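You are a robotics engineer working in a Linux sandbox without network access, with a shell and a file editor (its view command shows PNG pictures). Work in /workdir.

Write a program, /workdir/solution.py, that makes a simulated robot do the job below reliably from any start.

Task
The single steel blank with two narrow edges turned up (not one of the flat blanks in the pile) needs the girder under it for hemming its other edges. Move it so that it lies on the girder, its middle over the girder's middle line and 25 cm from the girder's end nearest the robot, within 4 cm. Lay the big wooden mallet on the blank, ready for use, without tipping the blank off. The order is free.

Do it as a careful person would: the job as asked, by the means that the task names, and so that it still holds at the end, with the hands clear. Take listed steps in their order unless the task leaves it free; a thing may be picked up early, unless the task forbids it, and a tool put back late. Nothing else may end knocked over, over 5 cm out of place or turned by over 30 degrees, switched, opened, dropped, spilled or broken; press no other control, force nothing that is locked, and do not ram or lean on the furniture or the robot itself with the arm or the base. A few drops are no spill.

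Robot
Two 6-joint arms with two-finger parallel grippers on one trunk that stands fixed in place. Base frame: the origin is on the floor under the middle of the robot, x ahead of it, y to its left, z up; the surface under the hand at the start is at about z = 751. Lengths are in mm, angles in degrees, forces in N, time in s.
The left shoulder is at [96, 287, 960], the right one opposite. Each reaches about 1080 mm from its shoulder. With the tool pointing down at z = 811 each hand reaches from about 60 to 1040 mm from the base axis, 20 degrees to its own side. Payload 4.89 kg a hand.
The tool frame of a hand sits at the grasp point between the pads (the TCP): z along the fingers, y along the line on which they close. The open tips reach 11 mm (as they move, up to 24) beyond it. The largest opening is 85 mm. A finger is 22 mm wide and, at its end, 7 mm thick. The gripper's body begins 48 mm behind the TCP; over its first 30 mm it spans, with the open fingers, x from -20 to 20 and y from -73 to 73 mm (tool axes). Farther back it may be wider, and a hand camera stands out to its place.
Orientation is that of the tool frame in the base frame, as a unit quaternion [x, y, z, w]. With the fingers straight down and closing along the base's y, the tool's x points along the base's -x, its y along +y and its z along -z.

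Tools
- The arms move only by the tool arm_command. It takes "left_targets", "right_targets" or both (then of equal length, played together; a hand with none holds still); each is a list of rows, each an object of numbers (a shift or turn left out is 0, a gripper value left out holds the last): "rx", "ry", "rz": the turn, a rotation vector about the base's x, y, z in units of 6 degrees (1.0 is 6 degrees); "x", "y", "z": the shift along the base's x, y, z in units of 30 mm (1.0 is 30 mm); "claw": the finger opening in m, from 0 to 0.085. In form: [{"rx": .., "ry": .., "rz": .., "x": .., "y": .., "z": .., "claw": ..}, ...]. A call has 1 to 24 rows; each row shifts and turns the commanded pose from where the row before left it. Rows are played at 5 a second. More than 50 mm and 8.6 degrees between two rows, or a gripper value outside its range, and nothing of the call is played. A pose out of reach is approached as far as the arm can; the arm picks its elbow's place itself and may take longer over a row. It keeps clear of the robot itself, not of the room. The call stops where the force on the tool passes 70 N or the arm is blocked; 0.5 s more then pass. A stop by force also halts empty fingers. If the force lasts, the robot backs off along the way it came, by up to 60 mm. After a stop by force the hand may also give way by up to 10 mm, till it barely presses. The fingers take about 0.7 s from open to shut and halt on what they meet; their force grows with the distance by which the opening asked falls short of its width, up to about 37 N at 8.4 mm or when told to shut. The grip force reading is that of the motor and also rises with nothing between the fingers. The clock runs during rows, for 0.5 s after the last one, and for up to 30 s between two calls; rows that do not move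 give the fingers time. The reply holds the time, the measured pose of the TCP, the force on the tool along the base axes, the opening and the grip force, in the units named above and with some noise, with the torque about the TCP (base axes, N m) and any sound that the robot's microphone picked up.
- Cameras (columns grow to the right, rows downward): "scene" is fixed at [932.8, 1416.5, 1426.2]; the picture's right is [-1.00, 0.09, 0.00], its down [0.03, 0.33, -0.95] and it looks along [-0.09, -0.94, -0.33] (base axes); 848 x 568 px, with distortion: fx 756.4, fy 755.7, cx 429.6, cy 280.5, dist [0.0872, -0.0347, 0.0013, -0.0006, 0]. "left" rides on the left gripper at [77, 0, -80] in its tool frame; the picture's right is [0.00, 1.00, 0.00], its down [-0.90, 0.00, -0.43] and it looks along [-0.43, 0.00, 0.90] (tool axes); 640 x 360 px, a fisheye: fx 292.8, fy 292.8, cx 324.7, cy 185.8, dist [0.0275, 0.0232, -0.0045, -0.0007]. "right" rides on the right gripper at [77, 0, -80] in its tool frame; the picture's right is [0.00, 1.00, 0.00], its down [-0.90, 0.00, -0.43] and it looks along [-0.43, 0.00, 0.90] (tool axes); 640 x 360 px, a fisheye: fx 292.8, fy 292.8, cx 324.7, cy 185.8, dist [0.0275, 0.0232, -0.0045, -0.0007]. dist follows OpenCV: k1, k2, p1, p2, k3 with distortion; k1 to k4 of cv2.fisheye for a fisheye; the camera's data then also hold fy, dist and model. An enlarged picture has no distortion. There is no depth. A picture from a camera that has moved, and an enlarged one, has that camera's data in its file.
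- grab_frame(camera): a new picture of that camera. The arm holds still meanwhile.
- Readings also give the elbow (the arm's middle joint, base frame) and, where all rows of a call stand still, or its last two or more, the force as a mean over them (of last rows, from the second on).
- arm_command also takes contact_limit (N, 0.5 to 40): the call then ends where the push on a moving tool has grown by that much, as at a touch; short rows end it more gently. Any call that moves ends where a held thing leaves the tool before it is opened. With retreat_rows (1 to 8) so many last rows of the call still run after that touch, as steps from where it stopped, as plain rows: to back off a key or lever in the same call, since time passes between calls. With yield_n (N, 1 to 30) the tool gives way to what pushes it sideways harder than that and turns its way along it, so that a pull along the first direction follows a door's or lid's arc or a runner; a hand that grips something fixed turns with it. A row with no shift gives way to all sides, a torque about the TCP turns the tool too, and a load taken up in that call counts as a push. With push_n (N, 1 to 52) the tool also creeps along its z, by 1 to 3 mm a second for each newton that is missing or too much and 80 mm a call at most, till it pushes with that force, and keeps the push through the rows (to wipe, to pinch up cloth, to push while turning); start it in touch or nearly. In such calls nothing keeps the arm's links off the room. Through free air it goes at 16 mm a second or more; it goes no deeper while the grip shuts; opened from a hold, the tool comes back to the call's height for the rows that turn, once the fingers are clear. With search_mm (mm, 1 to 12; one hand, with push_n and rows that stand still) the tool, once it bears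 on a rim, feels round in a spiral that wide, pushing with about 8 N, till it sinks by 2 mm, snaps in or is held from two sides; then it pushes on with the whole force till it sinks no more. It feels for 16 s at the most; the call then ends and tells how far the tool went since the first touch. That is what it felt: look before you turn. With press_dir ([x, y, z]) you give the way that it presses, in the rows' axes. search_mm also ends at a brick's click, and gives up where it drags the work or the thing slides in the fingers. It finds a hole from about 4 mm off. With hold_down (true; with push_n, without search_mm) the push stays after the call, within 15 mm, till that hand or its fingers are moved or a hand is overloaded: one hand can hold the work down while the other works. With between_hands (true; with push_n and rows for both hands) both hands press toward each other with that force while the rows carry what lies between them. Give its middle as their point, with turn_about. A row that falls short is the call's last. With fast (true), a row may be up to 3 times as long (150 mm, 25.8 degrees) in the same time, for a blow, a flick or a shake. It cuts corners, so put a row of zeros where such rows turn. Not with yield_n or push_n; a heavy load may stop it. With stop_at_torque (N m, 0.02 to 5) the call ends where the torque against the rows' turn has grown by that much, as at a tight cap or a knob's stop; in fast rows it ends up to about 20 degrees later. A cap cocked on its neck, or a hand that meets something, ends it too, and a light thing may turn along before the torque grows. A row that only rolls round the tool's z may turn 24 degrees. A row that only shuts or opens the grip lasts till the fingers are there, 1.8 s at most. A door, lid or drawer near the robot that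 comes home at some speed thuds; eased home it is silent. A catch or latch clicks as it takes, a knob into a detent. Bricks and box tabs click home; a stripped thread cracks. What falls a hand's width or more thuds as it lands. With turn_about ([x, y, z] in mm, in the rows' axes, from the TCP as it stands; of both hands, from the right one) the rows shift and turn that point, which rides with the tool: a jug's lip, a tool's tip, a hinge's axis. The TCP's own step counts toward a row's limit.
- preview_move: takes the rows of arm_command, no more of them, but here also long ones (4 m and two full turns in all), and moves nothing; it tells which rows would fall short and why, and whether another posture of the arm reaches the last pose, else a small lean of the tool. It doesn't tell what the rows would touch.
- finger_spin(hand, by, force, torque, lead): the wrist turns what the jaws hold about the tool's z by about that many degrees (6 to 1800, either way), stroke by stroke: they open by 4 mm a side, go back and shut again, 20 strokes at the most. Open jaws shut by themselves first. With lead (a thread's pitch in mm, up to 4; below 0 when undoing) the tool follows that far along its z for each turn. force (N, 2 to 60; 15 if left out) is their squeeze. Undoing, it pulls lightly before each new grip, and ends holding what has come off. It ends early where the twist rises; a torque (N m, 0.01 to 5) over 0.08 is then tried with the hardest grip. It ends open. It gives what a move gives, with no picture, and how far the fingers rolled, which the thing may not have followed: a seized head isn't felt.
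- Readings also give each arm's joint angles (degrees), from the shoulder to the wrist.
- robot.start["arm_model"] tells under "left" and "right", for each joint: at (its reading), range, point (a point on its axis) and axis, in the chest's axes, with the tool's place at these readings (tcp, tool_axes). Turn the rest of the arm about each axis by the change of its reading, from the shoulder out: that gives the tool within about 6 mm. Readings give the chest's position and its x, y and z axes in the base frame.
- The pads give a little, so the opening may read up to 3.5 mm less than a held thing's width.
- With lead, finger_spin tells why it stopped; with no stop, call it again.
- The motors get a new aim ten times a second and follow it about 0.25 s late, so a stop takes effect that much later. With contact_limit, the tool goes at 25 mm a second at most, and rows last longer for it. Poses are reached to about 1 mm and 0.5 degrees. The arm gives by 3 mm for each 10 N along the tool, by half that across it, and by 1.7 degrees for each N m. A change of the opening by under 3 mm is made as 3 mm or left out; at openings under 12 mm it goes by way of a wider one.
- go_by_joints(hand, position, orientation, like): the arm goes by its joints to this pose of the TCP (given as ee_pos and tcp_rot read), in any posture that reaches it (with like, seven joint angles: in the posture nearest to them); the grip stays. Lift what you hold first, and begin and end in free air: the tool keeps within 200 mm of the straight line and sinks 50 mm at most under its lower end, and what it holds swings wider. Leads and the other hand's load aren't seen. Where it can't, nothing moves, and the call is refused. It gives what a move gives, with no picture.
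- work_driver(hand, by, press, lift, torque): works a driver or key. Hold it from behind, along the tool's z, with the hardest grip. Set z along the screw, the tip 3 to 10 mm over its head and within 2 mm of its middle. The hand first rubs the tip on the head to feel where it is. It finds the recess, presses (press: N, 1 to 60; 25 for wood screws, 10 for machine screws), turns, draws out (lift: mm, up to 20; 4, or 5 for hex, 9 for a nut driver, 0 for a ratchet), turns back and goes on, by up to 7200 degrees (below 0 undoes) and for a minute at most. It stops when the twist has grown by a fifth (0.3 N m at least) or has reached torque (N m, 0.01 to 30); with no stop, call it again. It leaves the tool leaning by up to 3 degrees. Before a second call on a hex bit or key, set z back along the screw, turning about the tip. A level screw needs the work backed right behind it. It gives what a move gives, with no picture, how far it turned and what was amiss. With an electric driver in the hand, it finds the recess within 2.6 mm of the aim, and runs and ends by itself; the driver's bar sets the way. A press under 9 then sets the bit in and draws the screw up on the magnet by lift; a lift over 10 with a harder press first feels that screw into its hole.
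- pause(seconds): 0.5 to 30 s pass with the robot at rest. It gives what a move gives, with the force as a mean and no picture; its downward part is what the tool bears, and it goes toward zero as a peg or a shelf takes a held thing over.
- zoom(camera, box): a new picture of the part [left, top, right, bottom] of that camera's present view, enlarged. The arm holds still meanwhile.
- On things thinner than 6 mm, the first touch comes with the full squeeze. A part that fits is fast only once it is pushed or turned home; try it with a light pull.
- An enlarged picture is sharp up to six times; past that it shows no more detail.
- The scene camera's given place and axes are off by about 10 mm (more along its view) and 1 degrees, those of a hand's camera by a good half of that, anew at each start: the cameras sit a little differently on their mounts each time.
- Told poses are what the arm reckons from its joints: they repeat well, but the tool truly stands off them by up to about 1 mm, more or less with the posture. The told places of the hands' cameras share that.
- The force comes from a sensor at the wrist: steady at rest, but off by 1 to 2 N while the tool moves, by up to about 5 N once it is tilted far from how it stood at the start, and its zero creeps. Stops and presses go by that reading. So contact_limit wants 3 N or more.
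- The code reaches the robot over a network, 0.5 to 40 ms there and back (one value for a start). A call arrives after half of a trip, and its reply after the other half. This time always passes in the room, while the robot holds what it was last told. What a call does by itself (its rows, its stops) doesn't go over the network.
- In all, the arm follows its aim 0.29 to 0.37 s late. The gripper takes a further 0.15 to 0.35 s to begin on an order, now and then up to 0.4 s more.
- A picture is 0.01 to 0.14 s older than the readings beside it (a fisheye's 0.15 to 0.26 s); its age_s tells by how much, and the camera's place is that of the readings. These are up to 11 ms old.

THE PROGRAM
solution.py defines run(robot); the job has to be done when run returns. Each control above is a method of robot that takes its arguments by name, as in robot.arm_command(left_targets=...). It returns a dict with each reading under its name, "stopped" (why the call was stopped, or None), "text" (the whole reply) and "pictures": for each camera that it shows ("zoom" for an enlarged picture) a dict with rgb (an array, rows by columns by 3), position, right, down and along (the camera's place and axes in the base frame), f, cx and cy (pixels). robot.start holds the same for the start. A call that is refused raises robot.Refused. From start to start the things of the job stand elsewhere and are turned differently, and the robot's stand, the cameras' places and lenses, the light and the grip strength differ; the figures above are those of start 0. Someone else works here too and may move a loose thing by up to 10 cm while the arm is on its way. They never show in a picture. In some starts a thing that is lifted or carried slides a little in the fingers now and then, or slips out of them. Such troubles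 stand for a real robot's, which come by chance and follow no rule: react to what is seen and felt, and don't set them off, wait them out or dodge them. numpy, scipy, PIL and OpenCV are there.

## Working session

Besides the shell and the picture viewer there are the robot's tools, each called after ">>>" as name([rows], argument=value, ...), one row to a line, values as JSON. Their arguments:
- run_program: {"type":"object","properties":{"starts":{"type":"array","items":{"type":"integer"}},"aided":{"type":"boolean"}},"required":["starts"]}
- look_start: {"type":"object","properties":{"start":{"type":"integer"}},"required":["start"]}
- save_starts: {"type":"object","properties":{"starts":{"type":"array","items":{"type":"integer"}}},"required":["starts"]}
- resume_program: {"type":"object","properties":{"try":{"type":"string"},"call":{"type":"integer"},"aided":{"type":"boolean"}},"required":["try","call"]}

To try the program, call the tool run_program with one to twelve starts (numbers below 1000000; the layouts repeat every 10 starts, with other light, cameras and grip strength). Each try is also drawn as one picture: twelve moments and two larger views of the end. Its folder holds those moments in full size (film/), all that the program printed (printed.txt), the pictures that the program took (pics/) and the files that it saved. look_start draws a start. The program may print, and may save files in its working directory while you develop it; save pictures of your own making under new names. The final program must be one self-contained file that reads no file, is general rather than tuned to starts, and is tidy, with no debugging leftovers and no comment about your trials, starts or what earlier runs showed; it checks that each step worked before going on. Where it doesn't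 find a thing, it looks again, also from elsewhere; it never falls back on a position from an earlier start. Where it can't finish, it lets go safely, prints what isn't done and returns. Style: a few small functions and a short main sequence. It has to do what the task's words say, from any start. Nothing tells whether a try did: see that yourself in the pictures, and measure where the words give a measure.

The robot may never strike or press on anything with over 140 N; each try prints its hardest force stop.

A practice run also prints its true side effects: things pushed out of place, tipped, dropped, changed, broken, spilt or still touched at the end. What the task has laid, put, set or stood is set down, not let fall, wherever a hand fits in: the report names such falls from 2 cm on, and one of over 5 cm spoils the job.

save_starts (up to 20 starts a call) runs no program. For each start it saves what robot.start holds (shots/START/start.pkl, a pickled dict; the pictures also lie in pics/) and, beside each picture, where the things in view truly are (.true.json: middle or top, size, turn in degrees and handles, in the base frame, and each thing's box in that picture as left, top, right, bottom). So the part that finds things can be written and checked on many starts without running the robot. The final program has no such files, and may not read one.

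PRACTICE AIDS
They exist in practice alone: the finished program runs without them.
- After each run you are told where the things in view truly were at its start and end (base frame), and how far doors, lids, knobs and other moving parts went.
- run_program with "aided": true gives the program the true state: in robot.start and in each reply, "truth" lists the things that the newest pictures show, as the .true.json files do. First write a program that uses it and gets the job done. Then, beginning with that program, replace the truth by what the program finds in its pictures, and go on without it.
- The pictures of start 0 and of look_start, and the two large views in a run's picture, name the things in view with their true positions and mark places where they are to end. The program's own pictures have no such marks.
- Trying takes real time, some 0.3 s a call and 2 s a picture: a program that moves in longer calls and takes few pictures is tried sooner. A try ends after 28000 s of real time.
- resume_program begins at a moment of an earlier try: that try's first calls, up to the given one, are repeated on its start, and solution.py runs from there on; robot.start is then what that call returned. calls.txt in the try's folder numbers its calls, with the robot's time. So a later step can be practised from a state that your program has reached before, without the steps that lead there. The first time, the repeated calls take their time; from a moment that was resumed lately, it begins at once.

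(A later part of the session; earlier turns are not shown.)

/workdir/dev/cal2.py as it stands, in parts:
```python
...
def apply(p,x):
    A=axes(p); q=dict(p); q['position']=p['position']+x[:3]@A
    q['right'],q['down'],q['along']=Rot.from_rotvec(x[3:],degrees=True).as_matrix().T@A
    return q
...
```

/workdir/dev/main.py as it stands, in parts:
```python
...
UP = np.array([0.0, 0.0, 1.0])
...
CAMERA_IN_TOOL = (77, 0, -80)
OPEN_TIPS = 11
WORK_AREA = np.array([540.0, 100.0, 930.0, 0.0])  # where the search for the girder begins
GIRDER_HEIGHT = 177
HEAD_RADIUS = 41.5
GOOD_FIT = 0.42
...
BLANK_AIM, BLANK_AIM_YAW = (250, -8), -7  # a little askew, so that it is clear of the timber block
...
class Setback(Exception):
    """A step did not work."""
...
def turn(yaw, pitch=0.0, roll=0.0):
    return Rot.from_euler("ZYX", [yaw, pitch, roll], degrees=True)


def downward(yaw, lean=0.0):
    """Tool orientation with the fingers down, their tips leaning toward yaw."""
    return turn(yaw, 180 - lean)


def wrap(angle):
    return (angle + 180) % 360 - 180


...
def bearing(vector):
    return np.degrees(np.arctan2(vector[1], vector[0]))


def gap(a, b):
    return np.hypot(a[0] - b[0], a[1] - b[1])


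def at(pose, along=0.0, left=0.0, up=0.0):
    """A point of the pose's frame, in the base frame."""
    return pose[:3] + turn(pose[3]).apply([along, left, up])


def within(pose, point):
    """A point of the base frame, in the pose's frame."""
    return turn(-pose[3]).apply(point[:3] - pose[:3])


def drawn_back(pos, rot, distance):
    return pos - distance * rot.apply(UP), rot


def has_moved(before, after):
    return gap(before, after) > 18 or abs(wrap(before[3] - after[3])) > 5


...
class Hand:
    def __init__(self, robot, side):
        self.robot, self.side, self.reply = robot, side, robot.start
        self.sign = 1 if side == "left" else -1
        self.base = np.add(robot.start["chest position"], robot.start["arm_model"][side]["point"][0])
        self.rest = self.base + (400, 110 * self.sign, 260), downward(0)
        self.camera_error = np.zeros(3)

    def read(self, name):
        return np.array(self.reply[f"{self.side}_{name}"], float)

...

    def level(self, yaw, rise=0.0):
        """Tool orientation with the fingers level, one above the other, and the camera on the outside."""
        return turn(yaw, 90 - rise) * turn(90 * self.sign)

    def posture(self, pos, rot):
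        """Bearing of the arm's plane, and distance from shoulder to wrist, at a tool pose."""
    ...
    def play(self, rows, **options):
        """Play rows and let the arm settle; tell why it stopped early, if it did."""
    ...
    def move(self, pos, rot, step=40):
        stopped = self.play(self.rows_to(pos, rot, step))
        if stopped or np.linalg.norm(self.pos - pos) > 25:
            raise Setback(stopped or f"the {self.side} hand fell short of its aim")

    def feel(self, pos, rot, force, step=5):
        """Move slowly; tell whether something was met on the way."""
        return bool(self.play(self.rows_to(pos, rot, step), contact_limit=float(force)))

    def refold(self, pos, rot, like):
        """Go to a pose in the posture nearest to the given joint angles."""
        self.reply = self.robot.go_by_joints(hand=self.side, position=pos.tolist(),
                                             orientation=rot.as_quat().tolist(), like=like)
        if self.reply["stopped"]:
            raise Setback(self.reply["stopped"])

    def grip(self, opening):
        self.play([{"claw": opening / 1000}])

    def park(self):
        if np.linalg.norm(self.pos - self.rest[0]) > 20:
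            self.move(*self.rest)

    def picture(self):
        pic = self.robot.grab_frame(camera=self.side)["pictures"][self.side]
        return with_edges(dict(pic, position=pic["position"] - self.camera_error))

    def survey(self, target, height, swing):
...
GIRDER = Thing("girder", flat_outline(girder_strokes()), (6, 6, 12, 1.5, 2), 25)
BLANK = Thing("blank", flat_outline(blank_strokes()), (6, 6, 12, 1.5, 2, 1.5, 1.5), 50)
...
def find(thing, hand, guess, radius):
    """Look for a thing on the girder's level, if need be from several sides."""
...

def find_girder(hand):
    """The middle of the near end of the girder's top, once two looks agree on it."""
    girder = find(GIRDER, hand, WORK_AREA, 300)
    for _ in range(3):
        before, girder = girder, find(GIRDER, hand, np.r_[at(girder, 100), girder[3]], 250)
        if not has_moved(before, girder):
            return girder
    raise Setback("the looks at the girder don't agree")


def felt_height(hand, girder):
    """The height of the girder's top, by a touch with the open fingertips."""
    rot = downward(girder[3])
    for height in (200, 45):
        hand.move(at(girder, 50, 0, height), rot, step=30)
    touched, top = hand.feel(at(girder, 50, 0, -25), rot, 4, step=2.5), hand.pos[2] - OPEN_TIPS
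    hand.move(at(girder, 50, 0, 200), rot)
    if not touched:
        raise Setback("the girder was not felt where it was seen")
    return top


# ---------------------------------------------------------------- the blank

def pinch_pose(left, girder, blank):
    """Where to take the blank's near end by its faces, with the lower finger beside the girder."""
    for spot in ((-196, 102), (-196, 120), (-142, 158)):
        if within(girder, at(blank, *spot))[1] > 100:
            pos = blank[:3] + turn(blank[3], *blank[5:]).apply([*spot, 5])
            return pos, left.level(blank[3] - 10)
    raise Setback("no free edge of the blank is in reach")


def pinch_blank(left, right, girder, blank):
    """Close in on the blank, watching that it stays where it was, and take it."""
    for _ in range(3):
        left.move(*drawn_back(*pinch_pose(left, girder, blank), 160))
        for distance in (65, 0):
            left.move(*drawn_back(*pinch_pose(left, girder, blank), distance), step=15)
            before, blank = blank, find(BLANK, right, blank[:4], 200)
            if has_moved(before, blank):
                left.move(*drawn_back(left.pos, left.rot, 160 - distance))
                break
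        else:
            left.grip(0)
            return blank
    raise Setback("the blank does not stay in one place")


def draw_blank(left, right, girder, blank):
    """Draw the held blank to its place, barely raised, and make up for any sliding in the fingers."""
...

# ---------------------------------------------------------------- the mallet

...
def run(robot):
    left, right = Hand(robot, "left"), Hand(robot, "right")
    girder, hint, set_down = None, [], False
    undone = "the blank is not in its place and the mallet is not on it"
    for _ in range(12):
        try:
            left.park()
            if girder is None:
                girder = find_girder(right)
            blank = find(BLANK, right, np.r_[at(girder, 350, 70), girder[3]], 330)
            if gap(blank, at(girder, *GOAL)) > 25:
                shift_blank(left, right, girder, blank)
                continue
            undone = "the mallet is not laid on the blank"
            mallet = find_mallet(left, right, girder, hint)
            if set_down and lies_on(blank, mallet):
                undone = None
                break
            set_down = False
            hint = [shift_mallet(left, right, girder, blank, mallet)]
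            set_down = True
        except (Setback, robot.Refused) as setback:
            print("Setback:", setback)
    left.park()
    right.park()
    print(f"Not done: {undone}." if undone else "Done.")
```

>>> run_program(starts=[30,31,32,33,34,35,36,37,38,39,40,41], aided=true)

```text
start 30: the program ran to its end; ended at 72 s after 39 calls; force stops 0; side effects: door blank south flange is still touched; picture: runs/008_start30/film.png
truly, at the start (base frame, mm): half-hemmed blank middle [982.0, 394.0, 932.0], turned -84.0 degrees; steel girder middle [1313.0, 243.0, 840.0], turned -88.0 degrees; wooden mallet middle [533.0, -301.0, 783.0], turned 1.0 degrees; lock end hem of the half-hemmed blank middle [763.0, 372.0, 932.0], turned to -0.0 degrees (shut 0.0, open 90.0)
truly, at the end (base frame, mm): half-hemmed blank middle [765.0, 209.0, 956.0], turned -94.0 degrees; steel girder middle [1313.0, 243.0, 840.0], turned -88.0 degrees; wooden mallet middle [533.0, -301.0, 783.0], turned 1.0 degrees; lock end flange of the half-hemmed blank middle [574.0, 222.0, 953.0], turned to -0.1 degrees (shut 0.0, open 90.0); lock end hem of the half-hemmed blank middle [545.0, 225.0, 953.0], turned to -0.0 degrees (shut 0.0, open 90.0); left side flange of the half-hemmed blank middle [777.0, 369.0, 956.0], turned to -0.0 degrees (shut 0.0, open 90.0); left side hem of the half-hemmed blank middle [778.0, 388.0, 960.0], turned to 138.0 degrees (shut 0.0, open 90.0); right side flange of the half-hemmed blank middle [753.0, 48.0, 956.0], turned to -0.0 degrees (shut 0.0, open 90.0); right side hem of the half-hemmed blank middle [751.0, 22.0, 962.0], turned to 62.0 degrees (shut 0.0, open 90.0); hinge end flange of the half-hemmed blank middle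 [956.0, 195.0, 959.0], turned to -0.0 degrees (shut 0.0, open 90.0); hinge end hem of the half-hemmed blank middle [985.0, 193.0, 960.0], turned to -0.0 degrees (shut 0.0, open 90.0)
truly, parts that move: lock end hem of the half-hemmed blank turns from 0 (shut) to 90 (open) degrees: -0 at the start, -0 to -0 on the way, -0 at the end; lock end flange of the half-hemmed blank turns from 0 (shut) to 90 (open) degrees: -0 at the start, -0.1 to -0 on the way, -0.1 at the end; right side flange of the half-hemmed blank turns from 0 (shut) to 90 (open) degrees: 0 at the start, 0 to 0 on the way, -0 at the end; right side hem of the half-hemmed blank turns from 0 (shut) to 90 (open) degrees: 62 at the start, 62 to 62 on the way, 62 at the end; left side flange of the half-hemmed blank turns from 0 (shut) to 90 (open) degrees: -0 at the start, -0 to -0 on the way, -0 at the end; left side hem of the half-hemmed blank turns from 0 (shut) to 90 (open) degrees: 138 at the start, 138 to 138 on the way, 138 at the end; lock end flange of the first blank turns from 0 (shut) to 90 (open) degrees: 0 at the start, 0 to 0 on the way, 0 at the end; lock end hem of the sixth blank turns from 0 (shut) to 90 (open) degrees: 0 at the start, 0 to 0 on the way, 0 at the end
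RES G 72.8 dF -9.4 w 1.6 gz 927.8 camerr 2.1 moved 1 start [475.6 170.1   1.1] end [251.4  -5.4  25.2] -6.6 slid [-0.3  0.5]

start 31: the program ran to its end; ended at 75 s after 39 calls; force stops 0; side effects: door blank is still touched; door blank south flange is still touched; picture: runs/008_start31/film.png
truly, at the start (base frame, mm): half-hemmed blank middle [969.0, 251.0, 929.0], turned -85.0 degrees; steel girder middle [1298.0, 98.0, 836.0], turned -88.0 degrees; wooden mallet middle [696.0, -613.0, 778.0], turned 110.0 degrees; lock end hem of the half-hemmed blank middle [749.0, 231.0, 929.0], turned to -0.0 degrees (shut 0.0, open 90.0); lock end flange of the half-hemmed blank middle [778.0, 234.0, 929.0], turned to -0.0 degrees (shut 0.0, open 90.0)
truly, at the end (base frame, mm): half-hemmed blank middle [744.0, 73.0, 941.0], turned -94.0 degrees; steel girder middle [1298.0, 98.0, 836.0], turned -88.0 degrees; wooden mallet middle [696.0, -613.0, 778.0], turned 110.0 degrees; lock end flange of the half-hemmed blank middle [553.0, 85.0, 954.0], turned to -0.1 degrees (shut 0.0, open 90.0); lock end hem of the half-hemmed blank middle [524.0, 87.0, 955.0], turned to -0.0 degrees (shut 0.0, open 90.0); left side flange of the half-hemmed blank middle [754.0, 234.0, 946.0], turned to -0.0 degrees (shut 0.0, open 90.0); left side hem of the half-hemmed blank middle [756.0, 252.0, 950.0], turned to 138.0 degrees (shut 0.0, open 90.0); right side flange of the half-hemmed blank middle [734.0, -88.0, 936.0], turned to -0.0 degrees (shut 0.0, open 90.0); right side hem of the half-hemmed blank middle [732.0, -114.0, 941.0], turned to 62.0 degrees (shut 0.0, open 90.0); hinge end flange of the half-hemmed blank middle [935.0, 61.0, 928.0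], turned to 0.0 degrees (shut 0.0, open 90.0); metal sliver middle [784.0, -89.0, 748.0], turned -100.0 degrees; hinge end hem of the half-hemmed blank middle [964.0, 59.0, 926.0], turned to 0.0 degrees (shut 0.0, open 90.0); punched metal disc middle [846.0, -73.0, 748.0], turned -88.0 degrees
truly, parts that move: lock end hem of the half-hemmed blank turns from 0 (shut) to 90 (open) degrees: -0 at the start, -0 to -0 on the way, -0 at the end; lock end flange of the half-hemmed blank turns from 0 (shut) to 90 (open) degrees: -0 at the start, -0.1 to -0 on the way, -0.1 at the end; right side flange of the half-hemmed blank turns from 0 (shut) to 90 (open) degrees: 0 at the start, 0 to 0 on the way, -0 at the end; right side hem of the half-hemmed blank turns from 0 (shut) to 90 (open) degrees: 62 at the start, 62 to 62 on the way, 62 at the end; left side hem of the half-hemmed blank turns from 0 (shut) to 90 (open) degrees: 138 at the start, 138 to 138 on the way, 138 at the end; left side flange of the half-hemmed blank turns from 0 (shut) to 90 (open) degrees: -0 at the start, -0 to -0 on the way, -0 at the end; lock end hem of the first blank turns from 0 (shut) to 90 (open) degrees: 0 at the start, 0 to 0 on the way, 0 at the end; lock end flange of the first blank turns from 0 (shut) to 90 (open) degrees: 0 at the start, 0 to 0 on the way, 0 at the end
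RES G 23.8 dF -7.6 w 5.8 gz 923.7 camerr -8.1 moved 3 start [481.4 165.1   6.4] end [246.7  -5.6  16.1] -5.6 slid [6.  2.4]

start 32: the program ran to its end; ended at 75 s after 39 calls; force stops 0; side effects: door blank south flange is still touched; picture: runs/008_start32/film.png
truly, at the start (base frame, mm): half-hemmed blank middle [1042.0, 397.0, 932.0], turned -81.0 degrees; steel girder middle [1381.0, 268.0, 839.0], turned -84.0 degrees; wooden mallet middle [922.0, -281.0, 783.0], turned -156.0 degrees; lock end hem of the half-hemmed blank middle [824.0, 361.0, 932.0], turned to -0.0 degrees (shut 0.0, open 90.0); lock end flange of the half-hemmed blank middle [853.0, 366.0, 932.0], turned to -0.0 degrees (shut 0.0, open 90.0)
truly, at the end (base frame, mm): half-hemmed blank middle [838.0, 198.0, 960.0], turned -91.0 degrees; steel girder middle [1381.0, 268.0, 839.0], turned -84.0 degrees; wooden mallet middle [922.0, -281.0, 783.0], turned -156.0 degrees; lock end flange of the half-hemmed blank middle [646.0, 201.0, 957.0], turned to -0.2 degrees (shut 0.0, open 90.0); lock end hem of the half-hemmed blank middle [617.0, 202.0, 957.0], turned to -0.0 degrees (shut 0.0, open 90.0); left side flange of the half-hemmed blank middle [841.0, 359.0, 961.0], turned to -0.0 degrees (shut 0.0, open 90.0); left side hem of the half-hemmed blank middle [841.0, 378.0, 965.0], turned to 138.0 degrees (shut 0.0, open 90.0); right side flange of the half-hemmed blank middle [835.0, 37.0, 959.0], turned to -0.0 degrees (shut 0.0, open 90.0); right side hem of the half-hemmed blank middle [835.0, 11.0, 964.0], turned to 62.0 degrees (shut 0.0, open 90.0); hinge end flange of the half-hemmed blank middle [1030.0, 195.0, 962.0], turned to 0.0 degrees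 (shut 0.0, open 90.0); metal sliver middle [882.0, 44.0, 751.0], turned -96.0 degrees; hinge end hem of the half-hemmed blank middle [1059.0, 194.0, 963.0], turned to 0.0 degrees (shut 0.0, open 90.0); punched metal disc middle [943.0, 64.0, 751.0], turned -84.0 degrees; timber block middle [1042.0, 474.0, 841.0], turned -81.0 degrees
truly, parts that move: lock end hem of the half-hemmed blank turns from 0 (shut) to 90 (open) degrees: -0 at the start, -0 to -0 on the way, -0 at the end; lock end flange of the half-hemmed blank turns from 0 (shut) to 90 (open) degrees: -0 at the start, -0.2 to -0 on the way, -0.2 at the end; right side flange of the half-hemmed blank turns from 0 (shut) to 90 (open) degrees: 0 at the start, 0 to 0 on the way, -0 at the end; right side hem of the half-hemmed blank turns from 0 (shut) to 90 (open) degrees: 62 at the start, 62 to 62 on the way, 62 at the end; left side flange of the half-hemmed blank turns from 0 (shut) to 90 (open) degrees: -0 at the start, -0 to -0 on the way, -0 at the end; left side hem of the half-hemmed blank turns from 0 (shut) to 90 (open) degrees: 138 at the start, 138 to 138 on the way, 138 at the end; lock end hem of the first blank turns from 0 (shut) to 90 (open) degrees: 0 at the start, 0 to 0 on the way, 0 at the end; lock end flange of the first blank turns from 0 (shut) to 90 (open) degrees: 0 at the start, 0 to 0 on the way, 0 at the end
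RES G 66.0 dF -2.5 w 1.7 gz 927.4 camerr -1.6 moved 3 start [472.4 172.1   5. ] end [253.2  -3.5  29.8] -6.9 slid [-2.  -3.6]

start 33: the program ran to its end; ended at 75 s after 39 calls; force stops 0; side effects: door blank is still touched; door blank south flange is still touched; picture: runs/008_start33/film.png
truly, at the start (base frame, mm): half-hemmed blank middle [1062.0, 406.0, 916.0], turned -88.0 degrees; steel girder middle [1381.0, 233.0, 829.0], turned -91.0 degrees; wooden mallet middle [616.0, -394.0, 771.0], turned 44.0 degrees; lock end hem of the half-hemmed blank middle [842.0, 400.0, 916.0], turned to 0.0 degrees (shut 0.0, open 90.0); lock end flange of the half-hemmed blank middle [871.0, 400.0, 916.0], turned to 0.0 degrees (shut 0.0, open 90.0)
truly, at the end (base frame, mm): half-hemmed blank middle [834.0, 236.0, 947.0], turned -99.0 degrees; steel girder middle [1381.0, 233.0, 829.0], turned -91.0 degrees; wooden mallet middle [616.0, -394.0, 771.0], turned 44.0 degrees; lock end flange of the half-hemmed blank middle [645.0, 267.0, 943.0], turned to -0.2 degrees (shut 0.0, open 90.0); lock end hem of the half-hemmed blank middle [616.0, 272.0, 943.0], turned to -0.0 degrees (shut 0.0, open 90.0); left side flange of the half-hemmed blank middle [860.0, 395.0, 948.0], turned to -0.0 degrees (shut 0.0, open 90.0); left side hem of the half-hemmed blank middle [863.0, 414.0, 952.0], turned to 138.0 degrees (shut 0.0, open 90.0); right side flange of the half-hemmed blank middle [808.0, 77.0, 946.0], turned to -0.0 degrees (shut 0.0, open 90.0); right side hem of the half-hemmed blank middle [803.0, 51.0, 951.0], turned to 62.0 degrees (shut 0.0, open 90.0); hinge end flange of the half-hemmed blank middle [1023.0, 205.0, 951.0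], turned to 0.0 degrees (shut 0.0, open 90.0); metal sliver middle [856.0, 78.0, 741.0], turned -103.0 degrees; hinge end hem of the half-hemmed blank middle [1052.0, 200.0, 951.0], turned to 0.0 degrees (shut 0.0, open 90.0); punched metal disc middle [920.0, 90.0, 741.0], turned -91.0 degrees; timber block middle [1073.0, 482.0, 826.0], turned -88.0 degrees
truly, parts that move: lock end hem of the half-hemmed blank turns from 0 (shut) to 90 (open) degrees: 0 at the start, 0 to 0 on the way, -0 at the end; lock end flange of the half-hemmed blank turns from 0 (shut) to 90 (open) degrees: 0 at the start, -0.2 to 0 on the way, -0.2 at the end; right side flange of the half-hemmed blank turns from 0 (shut) to 90 (open) degrees: -0 at the start, -0 to -0 on the way, -0 at the end; right side hem of the half-hemmed blank turns from 0 (shut) to 90 (open) degrees: 62 at the start, 62 to 62 on the way, 62 at the end; left side flange of the half-hemmed blank turns from 0 (shut) to 90 (open) degrees: -0 at the start, -0 to -0 on the way, -0 at the end; left side hem of the half-hemmed blank turns from 0 (shut) to 90 (open) degrees: 138 at the start, 138 to 138 on the way, 138 at the end; lock end hem of the first blank turns from 0 (shut) to 90 (open) degrees: 0 at the start, 0 to 0 on the way, 0 at the end; lock end flange of the first blank turns from 0 (shut) to 90 (open) degrees: 0 at the start, 0 to 0 on the way, 0 at the end
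RES G 65.3 dF -3.1 w 1.6 gz 916.9 camerr 2.6 moved 2 start [472.7 169.1   1. ] end [252.8  -6.4  28. ] -7.4 slid [-3.1 -4.1]

start 34: the program ran to its end; ended at 75 s after 39 calls; force stops 0; side effects: door blank is still touched; door blank south flange is still touched; door blank south hem is still touched; picture: runs/008_start34/film.png
truly, at the start (base frame, mm): half-hemmed blank middle [982.0, 381.0, 926.0], turned -90.0 degrees; steel girder middle [1297.0, 200.0, 841.0], turned -93.0 degrees; wooden mallet middle [692.0, -350.0, 782.0], turned -179.0 degrees; lock end hem of the half-hemmed blank middle [761.0, 380.0, 926.0], turned to 0.0 degrees (shut 0.0, open 90.0); lock end flange of the half-hemmed blank middle [791.0, 380.0, 926.0], turned to 0.0 degrees (shut 0.0, open 90.0); ball-pein hammer middle [721.0, -49.0, 764.0], turned 0.0 degrees
truly, at the end (base frame, mm): half-hemmed blank middle [748.0, 220.0, 945.0], turned -100.0 degrees; steel girder middle [1297.0, 200.0, 841.0], turned -93.0 degrees; wooden mallet middle [692.0, -350.0, 782.0], turned -179.0 degrees; lock end flange of the half-hemmed blank middle [559.0, 253.0, 952.0], turned to -0.2 degrees (shut 0.0, open 90.0); lock end hem of the half-hemmed blank middle [531.0, 258.0, 953.0], turned to -0.0 degrees (shut 0.0, open 90.0); left side flange of the half-hemmed blank middle [776.0, 378.0, 949.0], turned to -0.0 degrees (shut 0.0, open 90.0); left side hem of the half-hemmed blank middle [779.0, 397.0, 953.0], turned to 138.0 degrees (shut 0.0, open 90.0); right side flange of the half-hemmed blank middle [720.0, 61.0, 942.0], turned to -0.0 degrees (shut 0.0, open 90.0); right side hem of the half-hemmed blank middle [716.0, 35.0, 947.0], turned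 to 62.0 degrees (shut 0.0, open 90.0); hinge end flange of the half-hemmed blank middle [937.0, 186.0, 938.0], turned to -0.0 degrees (shut 0.0, open 90.0); metal sliver middle [768.0, 58.0, 753.0], turned -105.0 degrees; hinge end hem of the half-hemmed blank middle [965.0, 181.0, 937.0], turned to 0.0 degrees (shut 0.0, open 90.0); punched metal disc middle [832.0, 69.0, 753.0], turned -93.0 degrees; timber block middle [995.0, 457.0, 836.0], turned -90.0 degrees
truly, parts that move: lock end hem of the half-hemmed blank turns from 0 (shut) to 90 (open) degrees: 0 at the start, 0 to 0 on the way, -0 at the end; lock end flange of the half-hemmed blank turns from 0 (shut) to 90 (open) degrees: 0 at the start, -0.2 to 0 on the way, -0.2 at the end; right side flange of the half-hemmed blank turns from 0 (shut) to 90 (open) degrees: -0 at the start, -0 to -0 on the way, -0 at the end; right side hem of the half-hemmed blank turns from 0 (shut) to 90 (open) degrees: 62 at the start, 62 to 62 on the way, 62 at the end; left side flange of the half-hemmed blank turns from 0 (shut) to 90 (open) degrees: -0 at the start, -0 to -0 on the way, -0 at the end; left side hem of the half-hemmed blank turns from 0 (shut) to 90 (open) degrees: 138 at the start, 138 to 138 on the way, 138 at the end; lock end hem of the first blank turns from 0 (shut) to 90 (open) degrees: 0 at the start, 0 to 0 on the way, 0 at the end; lock end flange of the first blank turns from 0 (shut) to 90 (open) degrees: 0 at the start, 0 to 0 on the way, 0 at the end
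RES G 38.5 dF -9.0 w 4.0 gz 928.3 camerr -5.8 moved 3 start [476.2 168.7  -3.2] end [250.9  -5.1  16. ] -6.7 slid [ 0.3 -1.9]

start 35: the program ran to its end; ended at 77 s after 39 calls; force stops 0; side effects: door blank is still touched; door blank south flange is still touched; door blank south hem is still touched; picture: runs/008_start35/film.png
truly, at the start (base frame, mm): half-hemmed blank middle [1025.0, 419.0, 926.0], turned -80.0 degrees; steel girder middle [1365.0, 292.0, 837.0], turned -83.0 degrees; wooden mallet middle [599.0, -368.0, 780.0], turned 19.0 degrees; lock end hem of the half-hemmed blank middle [808.0, 382.0, 926.0], turned to 0.0 degrees (shut 0.0, open 90.0)
truly, at the end (base frame, mm): half-hemmed blank middle [821.0, 223.0, 943.0], turned -91.0 degrees; steel girder middle [1365.0, 292.0, 837.0], turned -83.0 degrees; wooden mallet middle [599.0, -368.0, 780.0], turned 19.0 degrees; lock end flange of the half-hemmed blank middle [630.0, 225.0, 953.0], turned to -0.1 degrees (shut 0.0, open 90.0); lock end hem of the half-hemmed blank middle [601.0, 225.0, 954.0], turned to -0.0 degrees (shut 0.0, open 90.0); left side flange of the half-hemmed blank middle [823.0, 384.0, 945.0], turned to -0.0 degrees (shut 0.0, open 90.0); left side hem of the half-hemmed blank middle [824.0, 403.0, 950.0], turned to 138.0 degrees (shut 0.0, open 90.0); right side flange of the half-hemmed blank middle [819.0, 61.0, 940.0], turned to -0.0 degrees (shut 0.0, open 90.0); right side hem of the half-hemmed blank middle [819.0, 35.0, 945.0], turned to 62.0 degrees (shut 0.0, open 90.0); hinge end flange of the half-hemmed blank middle [1013.0, 220.0, 933.0], turned to 0.0 degrees (shut 0.0, open 90.0); hinge end hem of the half-hemmed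 blank middle [1042.0, 220.0, 931.0], turned to 0.0 degrees (shut 0.0, open 90.0); punched metal disc middle [928.0, 86.0, 749.0], turned -83.0 degrees; timber block middle [1025.0, 496.0, 837.0], turned -80.0 degrees
truly, parts that move: lock end hem of the half-hemmed blank turns from 0 (shut) to 90 (open) degrees: 0 at the start, 0 to 0 on the way, -0 at the end; lock end flange of the half-hemmed blank turns from 0 (shut) to 90 (open) degrees: 0 at the start, -0.1 to 0 on the way, -0.1 at the end; right side flange of the half-hemmed blank turns from 0 (shut) to 90 (open) degrees: -0 at the start, -0 to -0 on the way, -0 at the end; right side hem of the half-hemmed blank turns from 0 (shut) to 90 (open) degrees: 62 at the start, 62 to 62 on the way, 62 at the end; left side flange of the half-hemmed blank turns from 0 (shut) to 90 (open) degrees: -0 at the start, -0 to -0 on the way, -0 at the end; left side hem of the half-hemmed blank turns from 0 (shut) to 90 (open) degrees: 138 at the start, 138 to 138 on the way, 138 at the end; lock end flange of the first blank turns from 0 (shut) to 90 (open) degrees: 0 at the start, 0 to 0 on the way, 0 at the end; lock end hem of the sixth blank turns from 0 (shut) to 90 (open) degrees: 0 at the start, 0 to 0 on the way, 0 at the end
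RES G 38.4 dF -3.6 w 4.8 gz 924.7 camerr 5.1 moved 2 start [473.6 166.5   3. ] end [253.   -3.2  12.7] -7.7 slid [-4.3 -7. ]

start 36: the program ran to its end; ended at 73 s after 39 calls; force stops 0; side effects: door blank south flange is still touched; door blank south hem is still touched; picture: runs/008_start36/film.png
truly, at the start (base frame, mm): half-hemmed blank middle [1045.0, 410.0, 932.0], turned -83.0 degrees; steel girder middle [1378.0, 266.0, 847.0], turned -86.0 degrees; wooden mallet middle [832.0, -399.0, 790.0], turned 160.0 degrees
truly, at the end (base frame, mm): half-hemmed blank middle [835.0, 223.0, 948.0], turned -94.0 degrees; steel girder middle [1378.0, 266.0, 847.0], turned -86.0 degrees; wooden mallet middle [832.0, -399.0, 790.0], turned 160.0 degrees; lock end flange of the half-hemmed blank middle [644.0, 235.0, 958.0], turned to -0.1 degrees (shut 0.0, open 90.0); lock end hem of the half-hemmed blank middle [615.0, 237.0, 960.0], turned to -0.0 degrees (shut 0.0, open 90.0); left side flange of the half-hemmed blank middle [846.0, 384.0, 951.0], turned to -0.0 degrees (shut 0.0, open 90.0); left side hem of the half-hemmed blank middle [847.0, 402.0, 955.0], turned to 138.0 degrees (shut 0.0, open 90.0); right side flange of the half-hemmed blank middle [825.0, 62.0, 945.0], turned to -0.0 degrees (shut 0.0, open 90.0); right side hem of the half-hemmed blank middle [824.0, 36.0, 950.0], turned to 62.0 degrees (shut 0.0, open 90.0); hinge end flange of the half-hemmed blank middle [1027.0, 211.0, 938.0], turned to 0.0 degrees (shut 0.0, open 90.0); punched metal disc middle [931.0, 82.0, 759.0], turned -86.0 degrees; hinge end hem of the half-hemmed blank middle [1056.0, 209.0, 937.0], turned to 0.0 degrees (shut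 0.0, open 90.0)
truly, parts that move: lock end hem of the half-hemmed blank turns from 0 (shut) to 90 (open) degrees: 0 at the start, 0 to 0 on the way, -0 at the end; lock end flange of the half-hemmed blank turns from 0 (shut) to 90 (open) degrees: 0 at the start, -0.1 to 0 on the way, -0.1 at the end; right side flange of the half-hemmed blank turns from 0 (shut) to 90 (open) degrees: -0 at the start, -0 to -0 on the way, -0 at the end; right side hem of the half-hemmed blank turns from 0 (shut) to 90 (open) degrees: 62 at the start, 62 to 62 on the way, 62 at the end; left side flange of the half-hemmed blank turns from 0 (shut) to 90 (open) degrees: -0 at the start, -0 to -0 on the way, -0 at the end; left side hem of the half-hemmed blank turns from 0 (shut) to 90 (open) degrees: 138 at the start, 138 to 138 on the way, 138 at the end; lock end hem of the first blank turns from 0 (shut) to 90 (open) degrees: 0 at the start, 0 to 0 on the way, 0 at the end; lock end flange of the first blank turns from 0 (shut) to 90 (open) degrees: 0 at the start, 0 to 0 on the way, 0 at the end
RES G 31.1 dF -2.5 w 4.4 gz 935.2 camerr 6.1 moved 1 start [470.5 165.4  -0.1] end [255.1  -6.8  13.9] -7.1 slid [-4.6 -2. ]

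start 37: the program ran to its end; ended at 79 s after 39 calls; force stops 0; side effects: door blank south flange is still touched; picture: runs/008_start37/film.png
truly, at the start (base frame, mm): half-hemmed blank middle [962.0, 116.0, 924.0], turned -85.0 degrees; steel girder middle [1290.0, -39.0, 837.0], turned -88.0 degrees; wooden mallet middle [743.0, -546.0, 781.0], turned 161.0 degrees; ball-pein hammer middle [738.0, -335.0, 760.0], turned 5.0 degrees
truly, at the end (base frame, mm): half-hemmed blank middle [745.0, -65.0, 960.0], turned -95.0 degrees; steel girder middle [1290.0, -39.0, 837.0], turned -88.0 degrees; wooden mallet middle [743.0, -546.0, 781.0], turned 161.0 degrees; lock end flange of the half-hemmed blank middle [554.0, -49.0, 954.0], turned to -0.2 degrees (shut 0.0, open 90.0); lock end hem of the half-hemmed blank middle [525.0, -47.0, 953.0], turned to -0.0 degrees (shut 0.0, open 90.0); left side flange of the half-hemmed blank middle [758.0, 96.0, 958.0], turned to -0.0 degrees (shut 0.0, open 90.0); left side hem of the half-hemmed blank middle [759.0, 115.0, 962.0], turned to 138.0 degrees (shut 0.0, open 90.0); right side hem of the half-hemmed blank middle [729.0, -251.0, 967.0], turned to 62.0 degrees (shut 0.0, open 90.0); right side flange of the half-hemmed blank middle [732.0, -226.0, 961.0], turned to -0.0 degrees (shut 0.0, open 90.0); hinge end flange of the half-hemmed blank middle [936.0, -80.0, 966.0], turned to -0.0 degrees (shut 0.0, open 90.0); hinge end hem of the half-hemmed blank middle [965.0, -83.0, 967.0], turned to -0.0 degrees (shut 0.0, open 90.0)
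truly, parts that move: lock end hem of the half-hemmed blank turns from 0 (shut) to 90 (open) degrees: 0 at the start, 0 to 0 on the way, -0 at the end; lock end flange of the half-hemmed blank turns from 0 (shut) to 90 (open) degrees: 0 at the start, -0.2 to 0 on the way, -0.2 at the end; right side flange of the half-hemmed blank turns from 0 (shut) to 90 (open) degrees: -0 at the start, -0 to -0 on the way, -0 at the end; right side hem of the half-hemmed blank turns from 0 (shut) to 90 (open) degrees: 62 at the start, 62 to 62 on the way, 62 at the end; left side hem of the half-hemmed blank turns from 0 (shut) to 90 (open) degrees: 138 at the start, 138 to 138 on the way, 138 at the end; left side flange of the half-hemmed blank turns from 0 (shut) to 90 (open) degrees: -0 at the start, -0 to -0 on the way, -0 at the end; lock end hem of the sixth blank turns from 0 (shut) to 90 (open) degrees: 0 at the start, 0 to 0 on the way, 0 at the end; lock end hem of the fifth blank turns from 0 (shut) to 90 (open) degrees: 0 at the start, 0 to 0 on the way, 0 at the end
RES G 64.6 dF -11.7 w 1.5 gz 925.9 camerr 3.7 moved 1 start [475.9 164.3  -3.2] end [252.3  -6.5  32.6] -6.6 slid [-1.3 -0.3]

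start 38: the program ran to its end; ended at 75 s after 39 calls; force stops 0; side effects: door blank south flange is still touched; door blank south hem is still touched; picture: runs/008_start38/film.png
truly, at the start (base frame, mm): half-hemmed blank middle [1024.0, 309.0, 928.0], turned -81.0 degrees; steel girder middle [1363.0, 179.0, 840.0], turned -84.0 degrees; wooden mallet middle [816.0, -375.0, 784.0], turned 171.0 degrees; lock end hem of the half-hemmed blank middle [806.0, 273.0, 928.0], turned to 0.0 degrees (shut 0.0, open 90.0); lock end flange of the half-hemmed blank middle [835.0, 277.0, 928.0], turned to 0.0 degrees (shut 0.0, open 90.0)
truly, at the end (base frame, mm): half-hemmed blank middle [821.0, 110.0, 960.0], turned -91.0 degrees; steel girder middle [1363.0, 179.0, 840.0], turned -84.0 degrees; wooden mallet middle [816.0, -375.0, 784.0], turned 171.0 degrees; lock end flange of the half-hemmed blank middle [629.0, 113.0, 955.0], turned to -0.1 degrees (shut 0.0, open 90.0); lock end hem of the half-hemmed blank middle [600.0, 114.0, 954.0], turned to -0.0 degrees (shut 0.0, open 90.0); left side flange of the half-hemmed blank middle [824.0, 271.0, 961.0], turned to -0.0 degrees (shut 0.0, open 90.0); left side hem of the half-hemmed blank middle [824.0, 290.0, 965.0], turned to 138.0 degrees (shut 0.0, open 90.0); right side flange of the half-hemmed blank middle [818.0, -51.0, 959.0], turned to -0.0 degrees (shut 0.0, open 90.0); right side hem of the half-hemmed blank middle [817.0, -77.0, 964.0], turned to 62.0 degrees (shut 0.0, open 90.0); hinge end flange of the half-hemmed blank middle [1012.0, 107.0, 965.0], turned to 0.0 degrees (shut 0.0, open 90.0); metal sliver middle [863.0, -44.0, 752.0], turned -96.0 degrees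; hinge end hem of the half-hemmed blank middle [1042.0, 106.0, 966.0], turned to 0.0 degrees (shut 0.0, open 90.0); punched metal disc middle [925.0, -24.0, 752.0], turned -84.0 degrees
truly, parts that move: lock end hem of the half-hemmed blank turns from 0 (shut) to 90 (open) degrees: 0 at the start, 0 to 0 on the way, -0 at the end; lock end flange of the half-hemmed blank turns from 0 (shut) to 90 (open) degrees: 0 at the start, -0.1 to 0 on the way, -0.1 at the end; right side flange of the half-hemmed blank turns from 0 (shut) to 90 (open) degrees: -0 at the start, -0 to -0 on the way, -0 at the end; right side hem of the half-hemmed blank turns from 0 (shut) to 90 (open) degrees: 62 at the start, 62 to 62 on the way, 62 at the end; left side hem of the half-hemmed blank turns from 0 (shut) to 90 (open) degrees: 138 at the start, 138 to 138 on the way, 138 at the end; left side flange of the half-hemmed blank turns from 0 (shut) to 90 (open) degrees: -0 at the start, -0 to -0 on the way, -0 at the end; lock end hem of the first blank turns from 0 (shut) to 90 (open) degrees: 0 at the start, 0 to 0 on the way, 0 at the end; lock end flange of the first blank turns from 0 (shut) to 90 (open) degrees: 0 at the start, 0 to 0 on the way, 0 at the end
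RES G 87.6 dF -8.6 w 1.3 gz 928.4 camerr 2.3 moved 2 start [475.4 167.3  -2.3] end [253.5  -7.1  27.4] -7.0 slid [-1.6 -1.6]

start 39: the program ran to its end; ended at 78 s after 39 calls; force stops 0; side effects: door blank south flange is still touched; door blank south hem is still touched; picture: runs/008_start39/film.png
truly, at the start (base frame, mm): half-hemmed blank middle [988.0, 210.0, 942.0], turned -90.0 degrees; steel girder middle [1307.0, -35.0, 839.0], turned -92.0 degrees; wooden mallet middle [629.0, -546.0, 783.0], turned 44.0 degrees; lock end hem of the half-hemmed blank middle [767.0, 209.0, 942.0], turned to -0.0 degrees (shut 0.0, open 90.0); lock end flange of the half-hemmed blank middle [796.0, 209.0, 942.0], turned to -0.0 degrees (shut 0.0, open 90.0); ball-pein hammer middle [734.0, -289.0, 762.0], turned 1.0 degrees; metal sliver middle [780.0, -181.0, 751.0], turned -104.0 degrees
truly, at the end (base frame, mm): half-hemmed blank middle [763.0, -18.0, 948.0], turned -99.0 degrees; steel girder middle [1307.0, -35.0, 839.0], turned -92.0 degrees; wooden mallet middle [629.0, -546.0, 783.0], turned 44.0 degrees; lock end flange of the half-hemmed blank middle [574.0, 10.0, 964.0], turned to -0.1 degrees (shut 0.0, open 90.0); lock end hem of the half-hemmed blank middle [545.0, 14.0, 966.0], turned to -0.0 degrees (shut 0.0, open 90.0); left side flange of the half-hemmed blank middle [787.0, 142.0, 952.0], turned to -0.0 degrees (shut 0.0, open 90.0); left side hem of the half-hemmed blank middle [790.0, 160.0, 956.0], turned to 138.0 degrees (shut 0.0, open 90.0); right side hem of the half-hemmed blank middle [736.0, -203.0, 948.0], turned to 62.0 degrees (shut 0.0, open 90.0); right side flange of the half-hemmed blank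 middle [739.0, -177.0, 944.0], turned to -0.0 degrees (shut 0.0, open 90.0); hinge end flange of the half-hemmed blank middle [952.0, -46.0, 932.0], turned to 0.0 degrees (shut 0.0, open 90.0); metal sliver middle [780.0, -181.0, 751.0], turned -104.0 degrees; hinge end hem of the half-hemmed blank middle [981.0, -50.0, 930.0], turned to 0.0 degrees (shut 0.0, open 90.0); punched metal disc middle [843.0, -170.0, 751.0], turned -92.0 degrees
truly, parts that move: lock end hem of the half-hemmed blank turns from 0 (shut) to 90 (open) degrees: -0 at the start, -0 to -0 on the way, -0 at the end; lock end flange of the half-hemmed blank turns from 0 (shut) to 90 (open) degrees: -0 at the start, -0.1 to -0 on the way, -0.1 at the end; right side hem of the half-hemmed blank turns from 0 (shut) to 90 (open) degrees: 62 at the start, 62 to 62 on the way, 62 at the end; right side flange of the half-hemmed blank turns from 0 (shut) to 90 (open) degrees: -0 at the start, -0 to -0 on the way, -0 at the end; left side hem of the half-hemmed blank turns from 0 (shut) to 90 (open) degrees: 138 at the start, 138 to 138 on the way, 138 at the end; left side flange of the half-hemmed blank turns from 0 (shut) to 90 (open) degrees: -0 at the start, -0 to -0 on the way, -0 at the end; lock end hem of the sixth blank turns from 0 (shut) to 90 (open) degrees: 0 at the start, 0 to 0 on the way, 0 at the end; lock end hem of the fifth blank turns from 0 (shut) to 90 (open) degrees: 0 at the start, 0 to 0 on the way, 0 at the end
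RES G 22.4 dF -6.1 w 5.9 gz 928.0 camerr 7.8 moved 3 start [466.6 230.7  14.2] end [253.6  -3.2  22.9] -5.7 slid [-0.2 -0.6]

start 40: the program ran to its end; ended at 72 s after 39 calls; force stops 0; side effects: door blank is still touched; door blank south flange is still touched; picture: runs/008_start40/film.png
truly, at the start (base frame, mm): half-hemmed blank middle [982.0, 394.0, 932.0], turned -84.0 degrees; steel girder middle [1313.0, 243.0, 840.0], turned -88.0 degrees; wooden mallet middle [533.0, -301.0, 783.0], turned 1.0 degrees; lock end hem of the half-hemmed blank middle [763.0, 372.0, 932.0], turned to -0.0 degrees (shut 0.0, open 90.0); lock end flange of the half-hemmed blank middle [792.0, 375.0, 932.0], turned to -0.0 degrees (shut 0.0, open 90.0)
truly, at the end (base frame, mm): half-hemmed blank middle [762.0, 210.0, 964.0], turned -95.0 degrees; steel girder middle [1313.0, 243.0, 840.0], turned -88.0 degrees; wooden mallet middle [533.0, -301.0, 783.0], turned 1.0 degrees; lock end flange of the half-hemmed blank middle [570.0, 225.0, 962.0], turned to -0.2 degrees (shut 0.0, open 90.0); lock end hem of the half-hemmed blank middle [541.0, 227.0, 961.0], turned to -0.0 degrees (shut 0.0, open 90.0); left side flange of the half-hemmed blank middle [774.0, 370.0, 965.0], turned to -0.0 degrees (shut 0.0, open 90.0); left side hem of the half-hemmed blank middle [776.0, 389.0, 969.0], turned to 138.0 degrees (shut 0.0, open 90.0); right side flange of the half-hemmed blank middle [749.0, 49.0, 963.0], turned to -0.0 degrees (shut 0.0, open 90.0); right side hem of the half-hemmed blank middle [747.0, 23.0, 968.0], turned to 62.0 degrees (shut 0.0, open 90.0); hinge end flange of the half-hemmed blank middle [953.0, 194.0, 966.0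], turned to 0.0 degrees (shut 0.0, open 90.0); metal sliver middle [799.0, 52.0, 752.0], turned -100.0 degrees; hinge end hem of the half-hemmed blank middle [982.0, 192.0, 967.0], turned to 0.0 degrees (shut 0.0, open 90.0); punched metal disc middle [862.0, 68.0, 752.0], turned -88.0 degrees; timber block middle [987.0, 470.0, 841.0], turned -85.0 degrees
truly, parts that move: lock end hem of the half-hemmed blank turns from 0 (shut) to 90 (open) degrees: -0 at the start, -0 to -0 on the way, -0 at the end; lock end flange of the half-hemmed blank turns from 0 (shut) to 90 (open) degrees: -0 at the start, -0.2 to -0 on the way, -0.2 at the end; right side flange of the half-hemmed blank turns from 0 (shut) to 90 (open) degrees: 0 at the start, 0 to 0 on the way, -0 at the end; right side hem of the half-hemmed blank turns from 0 (shut) to 90 (open) degrees: 62 at the start, 62 to 62 on the way, 62 at the end; left side flange of the half-hemmed blank turns from 0 (shut) to 90 (open) degrees: -0 at the start, -0 to -0 on the way, -0 at the end; left side hem of the half-hemmed blank turns from 0 (shut) to 90 (open) degrees: 138 at the start, 138 to 138 on the way, 138 at the end; lock end hem of the first blank turns from 0 (shut) to 90 (open) degrees: 0 at the start, 0 to 0 on the way, 0 at the end; lock end flange of the first blank turns from 0 (shut) to 90 (open) degrees: 0 at the start, 0 to 0 on the way, 0 at the end
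RES G 81.0 dF -2.3 w 1.5 gz 927.5 camerr -7.7 moved 2 start [477.8 168.4   9.1] end [249.8  -5.4  36.1] -7.0 slid [-0.2 -3.3]

start 41: the program ran to its end; ended at 75 s after 39 calls; force stops 0; side effects: door blank is still touched; door blank south flange is still touched; picture: runs/008_start41/film.png
truly, at the start (base frame, mm): half-hemmed blank middle [969.0, 251.0, 929.0], turned -85.0 degrees; steel girder middle [1298.0, 98.0, 836.0], turned -88.0 degrees; wooden mallet middle [696.0, -613.0, 778.0], turned 110.0 degrees; lock end hem of the half-hemmed blank middle [749.0, 231.0, 929.0], turned to -0.0 degrees (shut 0.0, open 90.0); lock end flange of the half-hemmed blank middle [778.0, 234.0, 929.0], turned to -0.0 degrees (shut 0.0, open 90.0)
truly, at the end (base frame, mm): half-hemmed blank middle [746.0, 72.0, 941.0], turned -95.0 degrees; steel girder middle [1298.0, 98.0, 836.0], turned -88.0 degrees; wooden mallet middle [696.0, -613.0, 778.0], turned 110.0 degrees; lock end flange of the half-hemmed blank middle [556.0, 88.0, 955.0], turned to -0.1 degrees (shut 0.0, open 90.0); lock end hem of the half-hemmed blank middle [527.0, 91.0, 957.0], turned to -0.0 degrees (shut 0.0, open 90.0); left side flange of the half-hemmed blank middle [761.0, 232.0, 946.0], turned to -0.0 degrees (shut 0.0, open 90.0); left side hem of the half-hemmed blank middle [763.0, 251.0, 951.0], turned to 138.0 degrees (shut 0.0, open 90.0); right side flange of the half-hemmed blank middle [732.0, -89.0, 937.0], turned to -0.0 degrees (shut 0.0, open 90.0); right side hem of the half-hemmed blank middle [730.0, -115.0, 941.0], turned to 62.0 degrees (shut 0.0, open 90.0); hinge end flange of the half-hemmed blank middle [937.0, 55.0, 928.0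], turned to 0.0 degrees (shut 0.0, open 90.0); metal sliver middle [784.0, -89.0, 748.0], turned -100.0 degrees; hinge end hem of the half-hemmed blank middle [966.0, 52.0, 926.0], turned to 0.0 degrees (shut 0.0, open 90.0); punched metal disc middle [846.0, -73.0, 748.0], turned -88.0 degrees; timber block middle [974.0, 328.0, 838.0], turned -85.0 degrees
truly, parts that move: lock end hem of the half-hemmed blank turns from 0 (shut) to 90 (open) degrees: -0 at the start, -0 to -0 on the way, -0 at the end; lock end flange of the half-hemmed blank turns from 0 (shut) to 90 (open) degrees: -0 at the start, -0.1 to -0 on the way, -0.1 at the end; right side flange of the half-hemmed blank turns from 0 (shut) to 90 (open) degrees: 0 at the start, 0 to 0 on the way, -0 at the end; right side hem of the half-hemmed blank turns from 0 (shut) to 90 (open) degrees: 62 at the start, 62 to 62 on the way, 62 at the end; left side hem of the half-hemmed blank turns from 0 (shut) to 90 (open) degrees: 138 at the start, 138 to 138 on the way, 138 at the end; left side flange of the half-hemmed blank turns from 0 (shut) to 90 (open) degrees: -0 at the start, -0 to -0 on the way, -0 at the end; lock end hem of the first blank turns from 0 (shut) to 90 (open) degrees: 0 at the start, 0 to 0 on the way, 0 at the end; lock end flange of the first blank turns from 0 (shut) to 90 (open) degrees: 0 at the start, 0 to 0 on the way, 0 at the end
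RES G 24.0 dF -7.4 w 5.1 gz 923.8 camerr -1.5 moved 2 start [477.5 164.    7.9] end [248.4  -7.4  18.6] -6.9 slid [1.6 0.8]
```

```bash
cd /workdir && python3 - <<'E'
s=open('dev/main.py').read()
a=s.index('    def refold(self, pos, rot, like):'); b=s.index('    def picture(self):')
s=s[:a]+'''    def refold(self, pos, rot, like):
        """Go to a pose in the posture nearest to the given joint angles."""
        self.reply = self.robot.go_by_joints(hand=self.side, position=pos.tolist(),
                                             orientation=rot.as_quat().tolist(), like=like)
        if self.reply["stopped"]:
            raise Setback(self.reply["stopped"])

    def grip(self, opening):
        self.play([{"claw": opening / 1000}])

    def park(self):
        if self.read("joint angles")[5] < 10:
            self.move(*self.level_rest)
            self.refold(*self.rest, like=USUAL_POSTURE)
        elif np.linalg.norm(self.pos - self.rest[0]) > 20:
            self.move(*self.rest)

'''+s[b:]
s=s.replace('''        self.camera_error = np.zeros(3)
''','''        self.level_rest = self.base + (630, 30 * self.sign, 170), level(-10)
        self.camera_error = np.zeros(3)
''')
s=s.replace('''    def level(self, yaw, rise=0.0):
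        """Tool orientation with the fingers level, one above the other, and the camera on the outside."""
        return turn(yaw, 90 - rise) * turn(90 * self.sign)

''','')
s=s.replace('''def wrap(angle):''','''def level(yaw, rise=0.0):
    """Tool orientation with the fingers level, one above the other, and the camera on the left."""
    return turn(yaw, 90 - rise) * turn(90)


def wrap(angle):''')
s=s.replace('OPEN_TIPS = 11\n','OPEN_TIPS = 11\nUSUAL_POSTURE = [-15, 0, 0, 90, 90, 90, -15]\nLEVEL_POSTURE = [-23, 10, 0, 110, 30, -60, 90]  # wrist flipped, so that the fingers can lie level\n')
a=s.index('def find_girder(hand):'); b=s.index('# ---------------------------------------------------------------- the mallet')
s=s[:a]+'''def felt_height(hand, girder):
    """The height of the girder's top, by a touch with the open fingertips."""
    rot = downward(girder[3])
    for height in (200, 45):
        hand.move(at(girder, 30, 0, height), rot, step=30)
    touched, top = hand.feel(at(girder, 30, 0, -25), rot, 4, step=2.5), hand.pos[2] - OPEN_TIPS
    hand.move(at(girder, 30, 0, 200), rot)
    if not touched or abs(top - girder[2]) > 28:
        raise Setback("the girder was not felt where it was seen")
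    return top


def find_girder(left, right):
    """The middle of the near end of the girder's top. Its felt height also corrects the right camera."""
    first = find(GIRDER, right, WORK_AREA, 300)
    girder = find(GIRDER, right, np.r_[at(first, 100), first[3]], 250)
    right.park()
    error = (girder[2] - felt_height(left, girder)) * UP
    left.park()
    right.camera_error += error
    return np.r_[girder[:3] - error, girder[3]]


# ---------------------------------------------------------------- the blank

def pinch_pose(girder, blank):
    """Where to take the blank's near end by its faces, with the lower finger beside the girder."""
    for spot in ((-196, 102), (-196, 120), (-142, 158)):
        if within(girder, at(blank, *spot))[1] > 100:
            pos = blank[:3] + turn(blank[3], *blank[5:]).apply([*spot, 3])
            return pos, level(blank[3] - 10)
    raise Setback("no free edge of the blank is in reach")


def waiting_pose(girder, blank):
    """In front of that place, as far back as the arm has room."""
    pos, rot = pinch_pose(girder, blank)
    return drawn_back(pos, rot, np.clip(within(girder, pos)[0], 70, 160))


def pinch_blank(left, right, girder, blank):
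    """Close in on the blank, watching that it stays where it was, and take it."""
    pos, rot = waiting_pose(girder, blank)
    for pose in ((pos + 200 * UP, rot), (pos, rot), pinch_pose(girder, blank)):
        left.move(*pose, step=20)
        before, blank = blank, find(BLANK, right, blank[:4], 200)
        if has_moved(before, blank):
            raise Setback("the blank is no longer where it was")
    left.grip(0)
    return blank


def shunting(blank, aim):
    """Poses that square the blank up with little twist in the pinch: swing on its far end, push across, pull back."""
    far_end = np.array([226, -80])
    along, left, _ = within(aim, at(np.r_[at(blank, *far_end), aim[3]], *-far_end))
    return [np.r_[at(aim, *place), aim[3]] for place in ((along, left), (along + np.clip(left, 0, 120), 0), (0, 0))]


def draw_blank(left, right, girder, blank):
    """Draw the held blank to its place, barely raised, and make up for any turning in the fingers."""
    aim = np.r_[at(girder, *BLANK_AIM)[:2], max(blank[2], girder[2]) + 22, girder[3] + BLANK_AIM_YAW]
    yaw, way = bearing(left.rot.apply(UP)), [aim]
    left.move(np.r_[left.pos[:2], aim[2]], level(yaw, 2.5), step=6)
    for _ in range(4):
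        held = within(blank, left.pos)[:2]
        if gap(held, (-170, 120)) > 80:
            raise Setback("the blank did not follow the hand")
        yaw = max(yaw + aim[3] - blank[3], girder[3] - 30)
        for pose in way:
            left.move(at(pose, *held), level(yaw, 2.5), step=14)
        blank = find(BLANK, right, aim - (0, 0, 5, 0), 330)
        if gap(blank, aim) < 10 and abs(blank[3] - aim[3]) < 3:
            return
        way = shunting(blank, aim)


def shift_blank(left, right, girder, blank):
    right.park()
    left.refold(*left.level_rest, like=LEVEL_POSTURE)
    try:
        draw_blank(left, right, girder, pinch_blank(left, right, girder, blank))
    finally:
        rot = level(bearing(left.rot.apply(UP)))
        if left.read("width") < 20:
            left.feel(np.r_[left.pos[:2], girder[2] + 2], rot, 15, step=3)
            left.grip(85)
        pos, rot = drawn_back(left.pos, rot, np.clip(within(girder, left.pos)[0] + 20, 0, 160))
        left.move(pos, rot, step=15)
        left.move(np.r_[pos[:2], girder[2] + 200], rot)
        right.park()


'''+s[b:]
s=s.replace('girder = find_girder(right)','girder = find_girder(left, right)')
open('dev/main.py','w').write(s)
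E
cat dev/main.py dev/probe.py > solution.py
```

```text
(no output)
```

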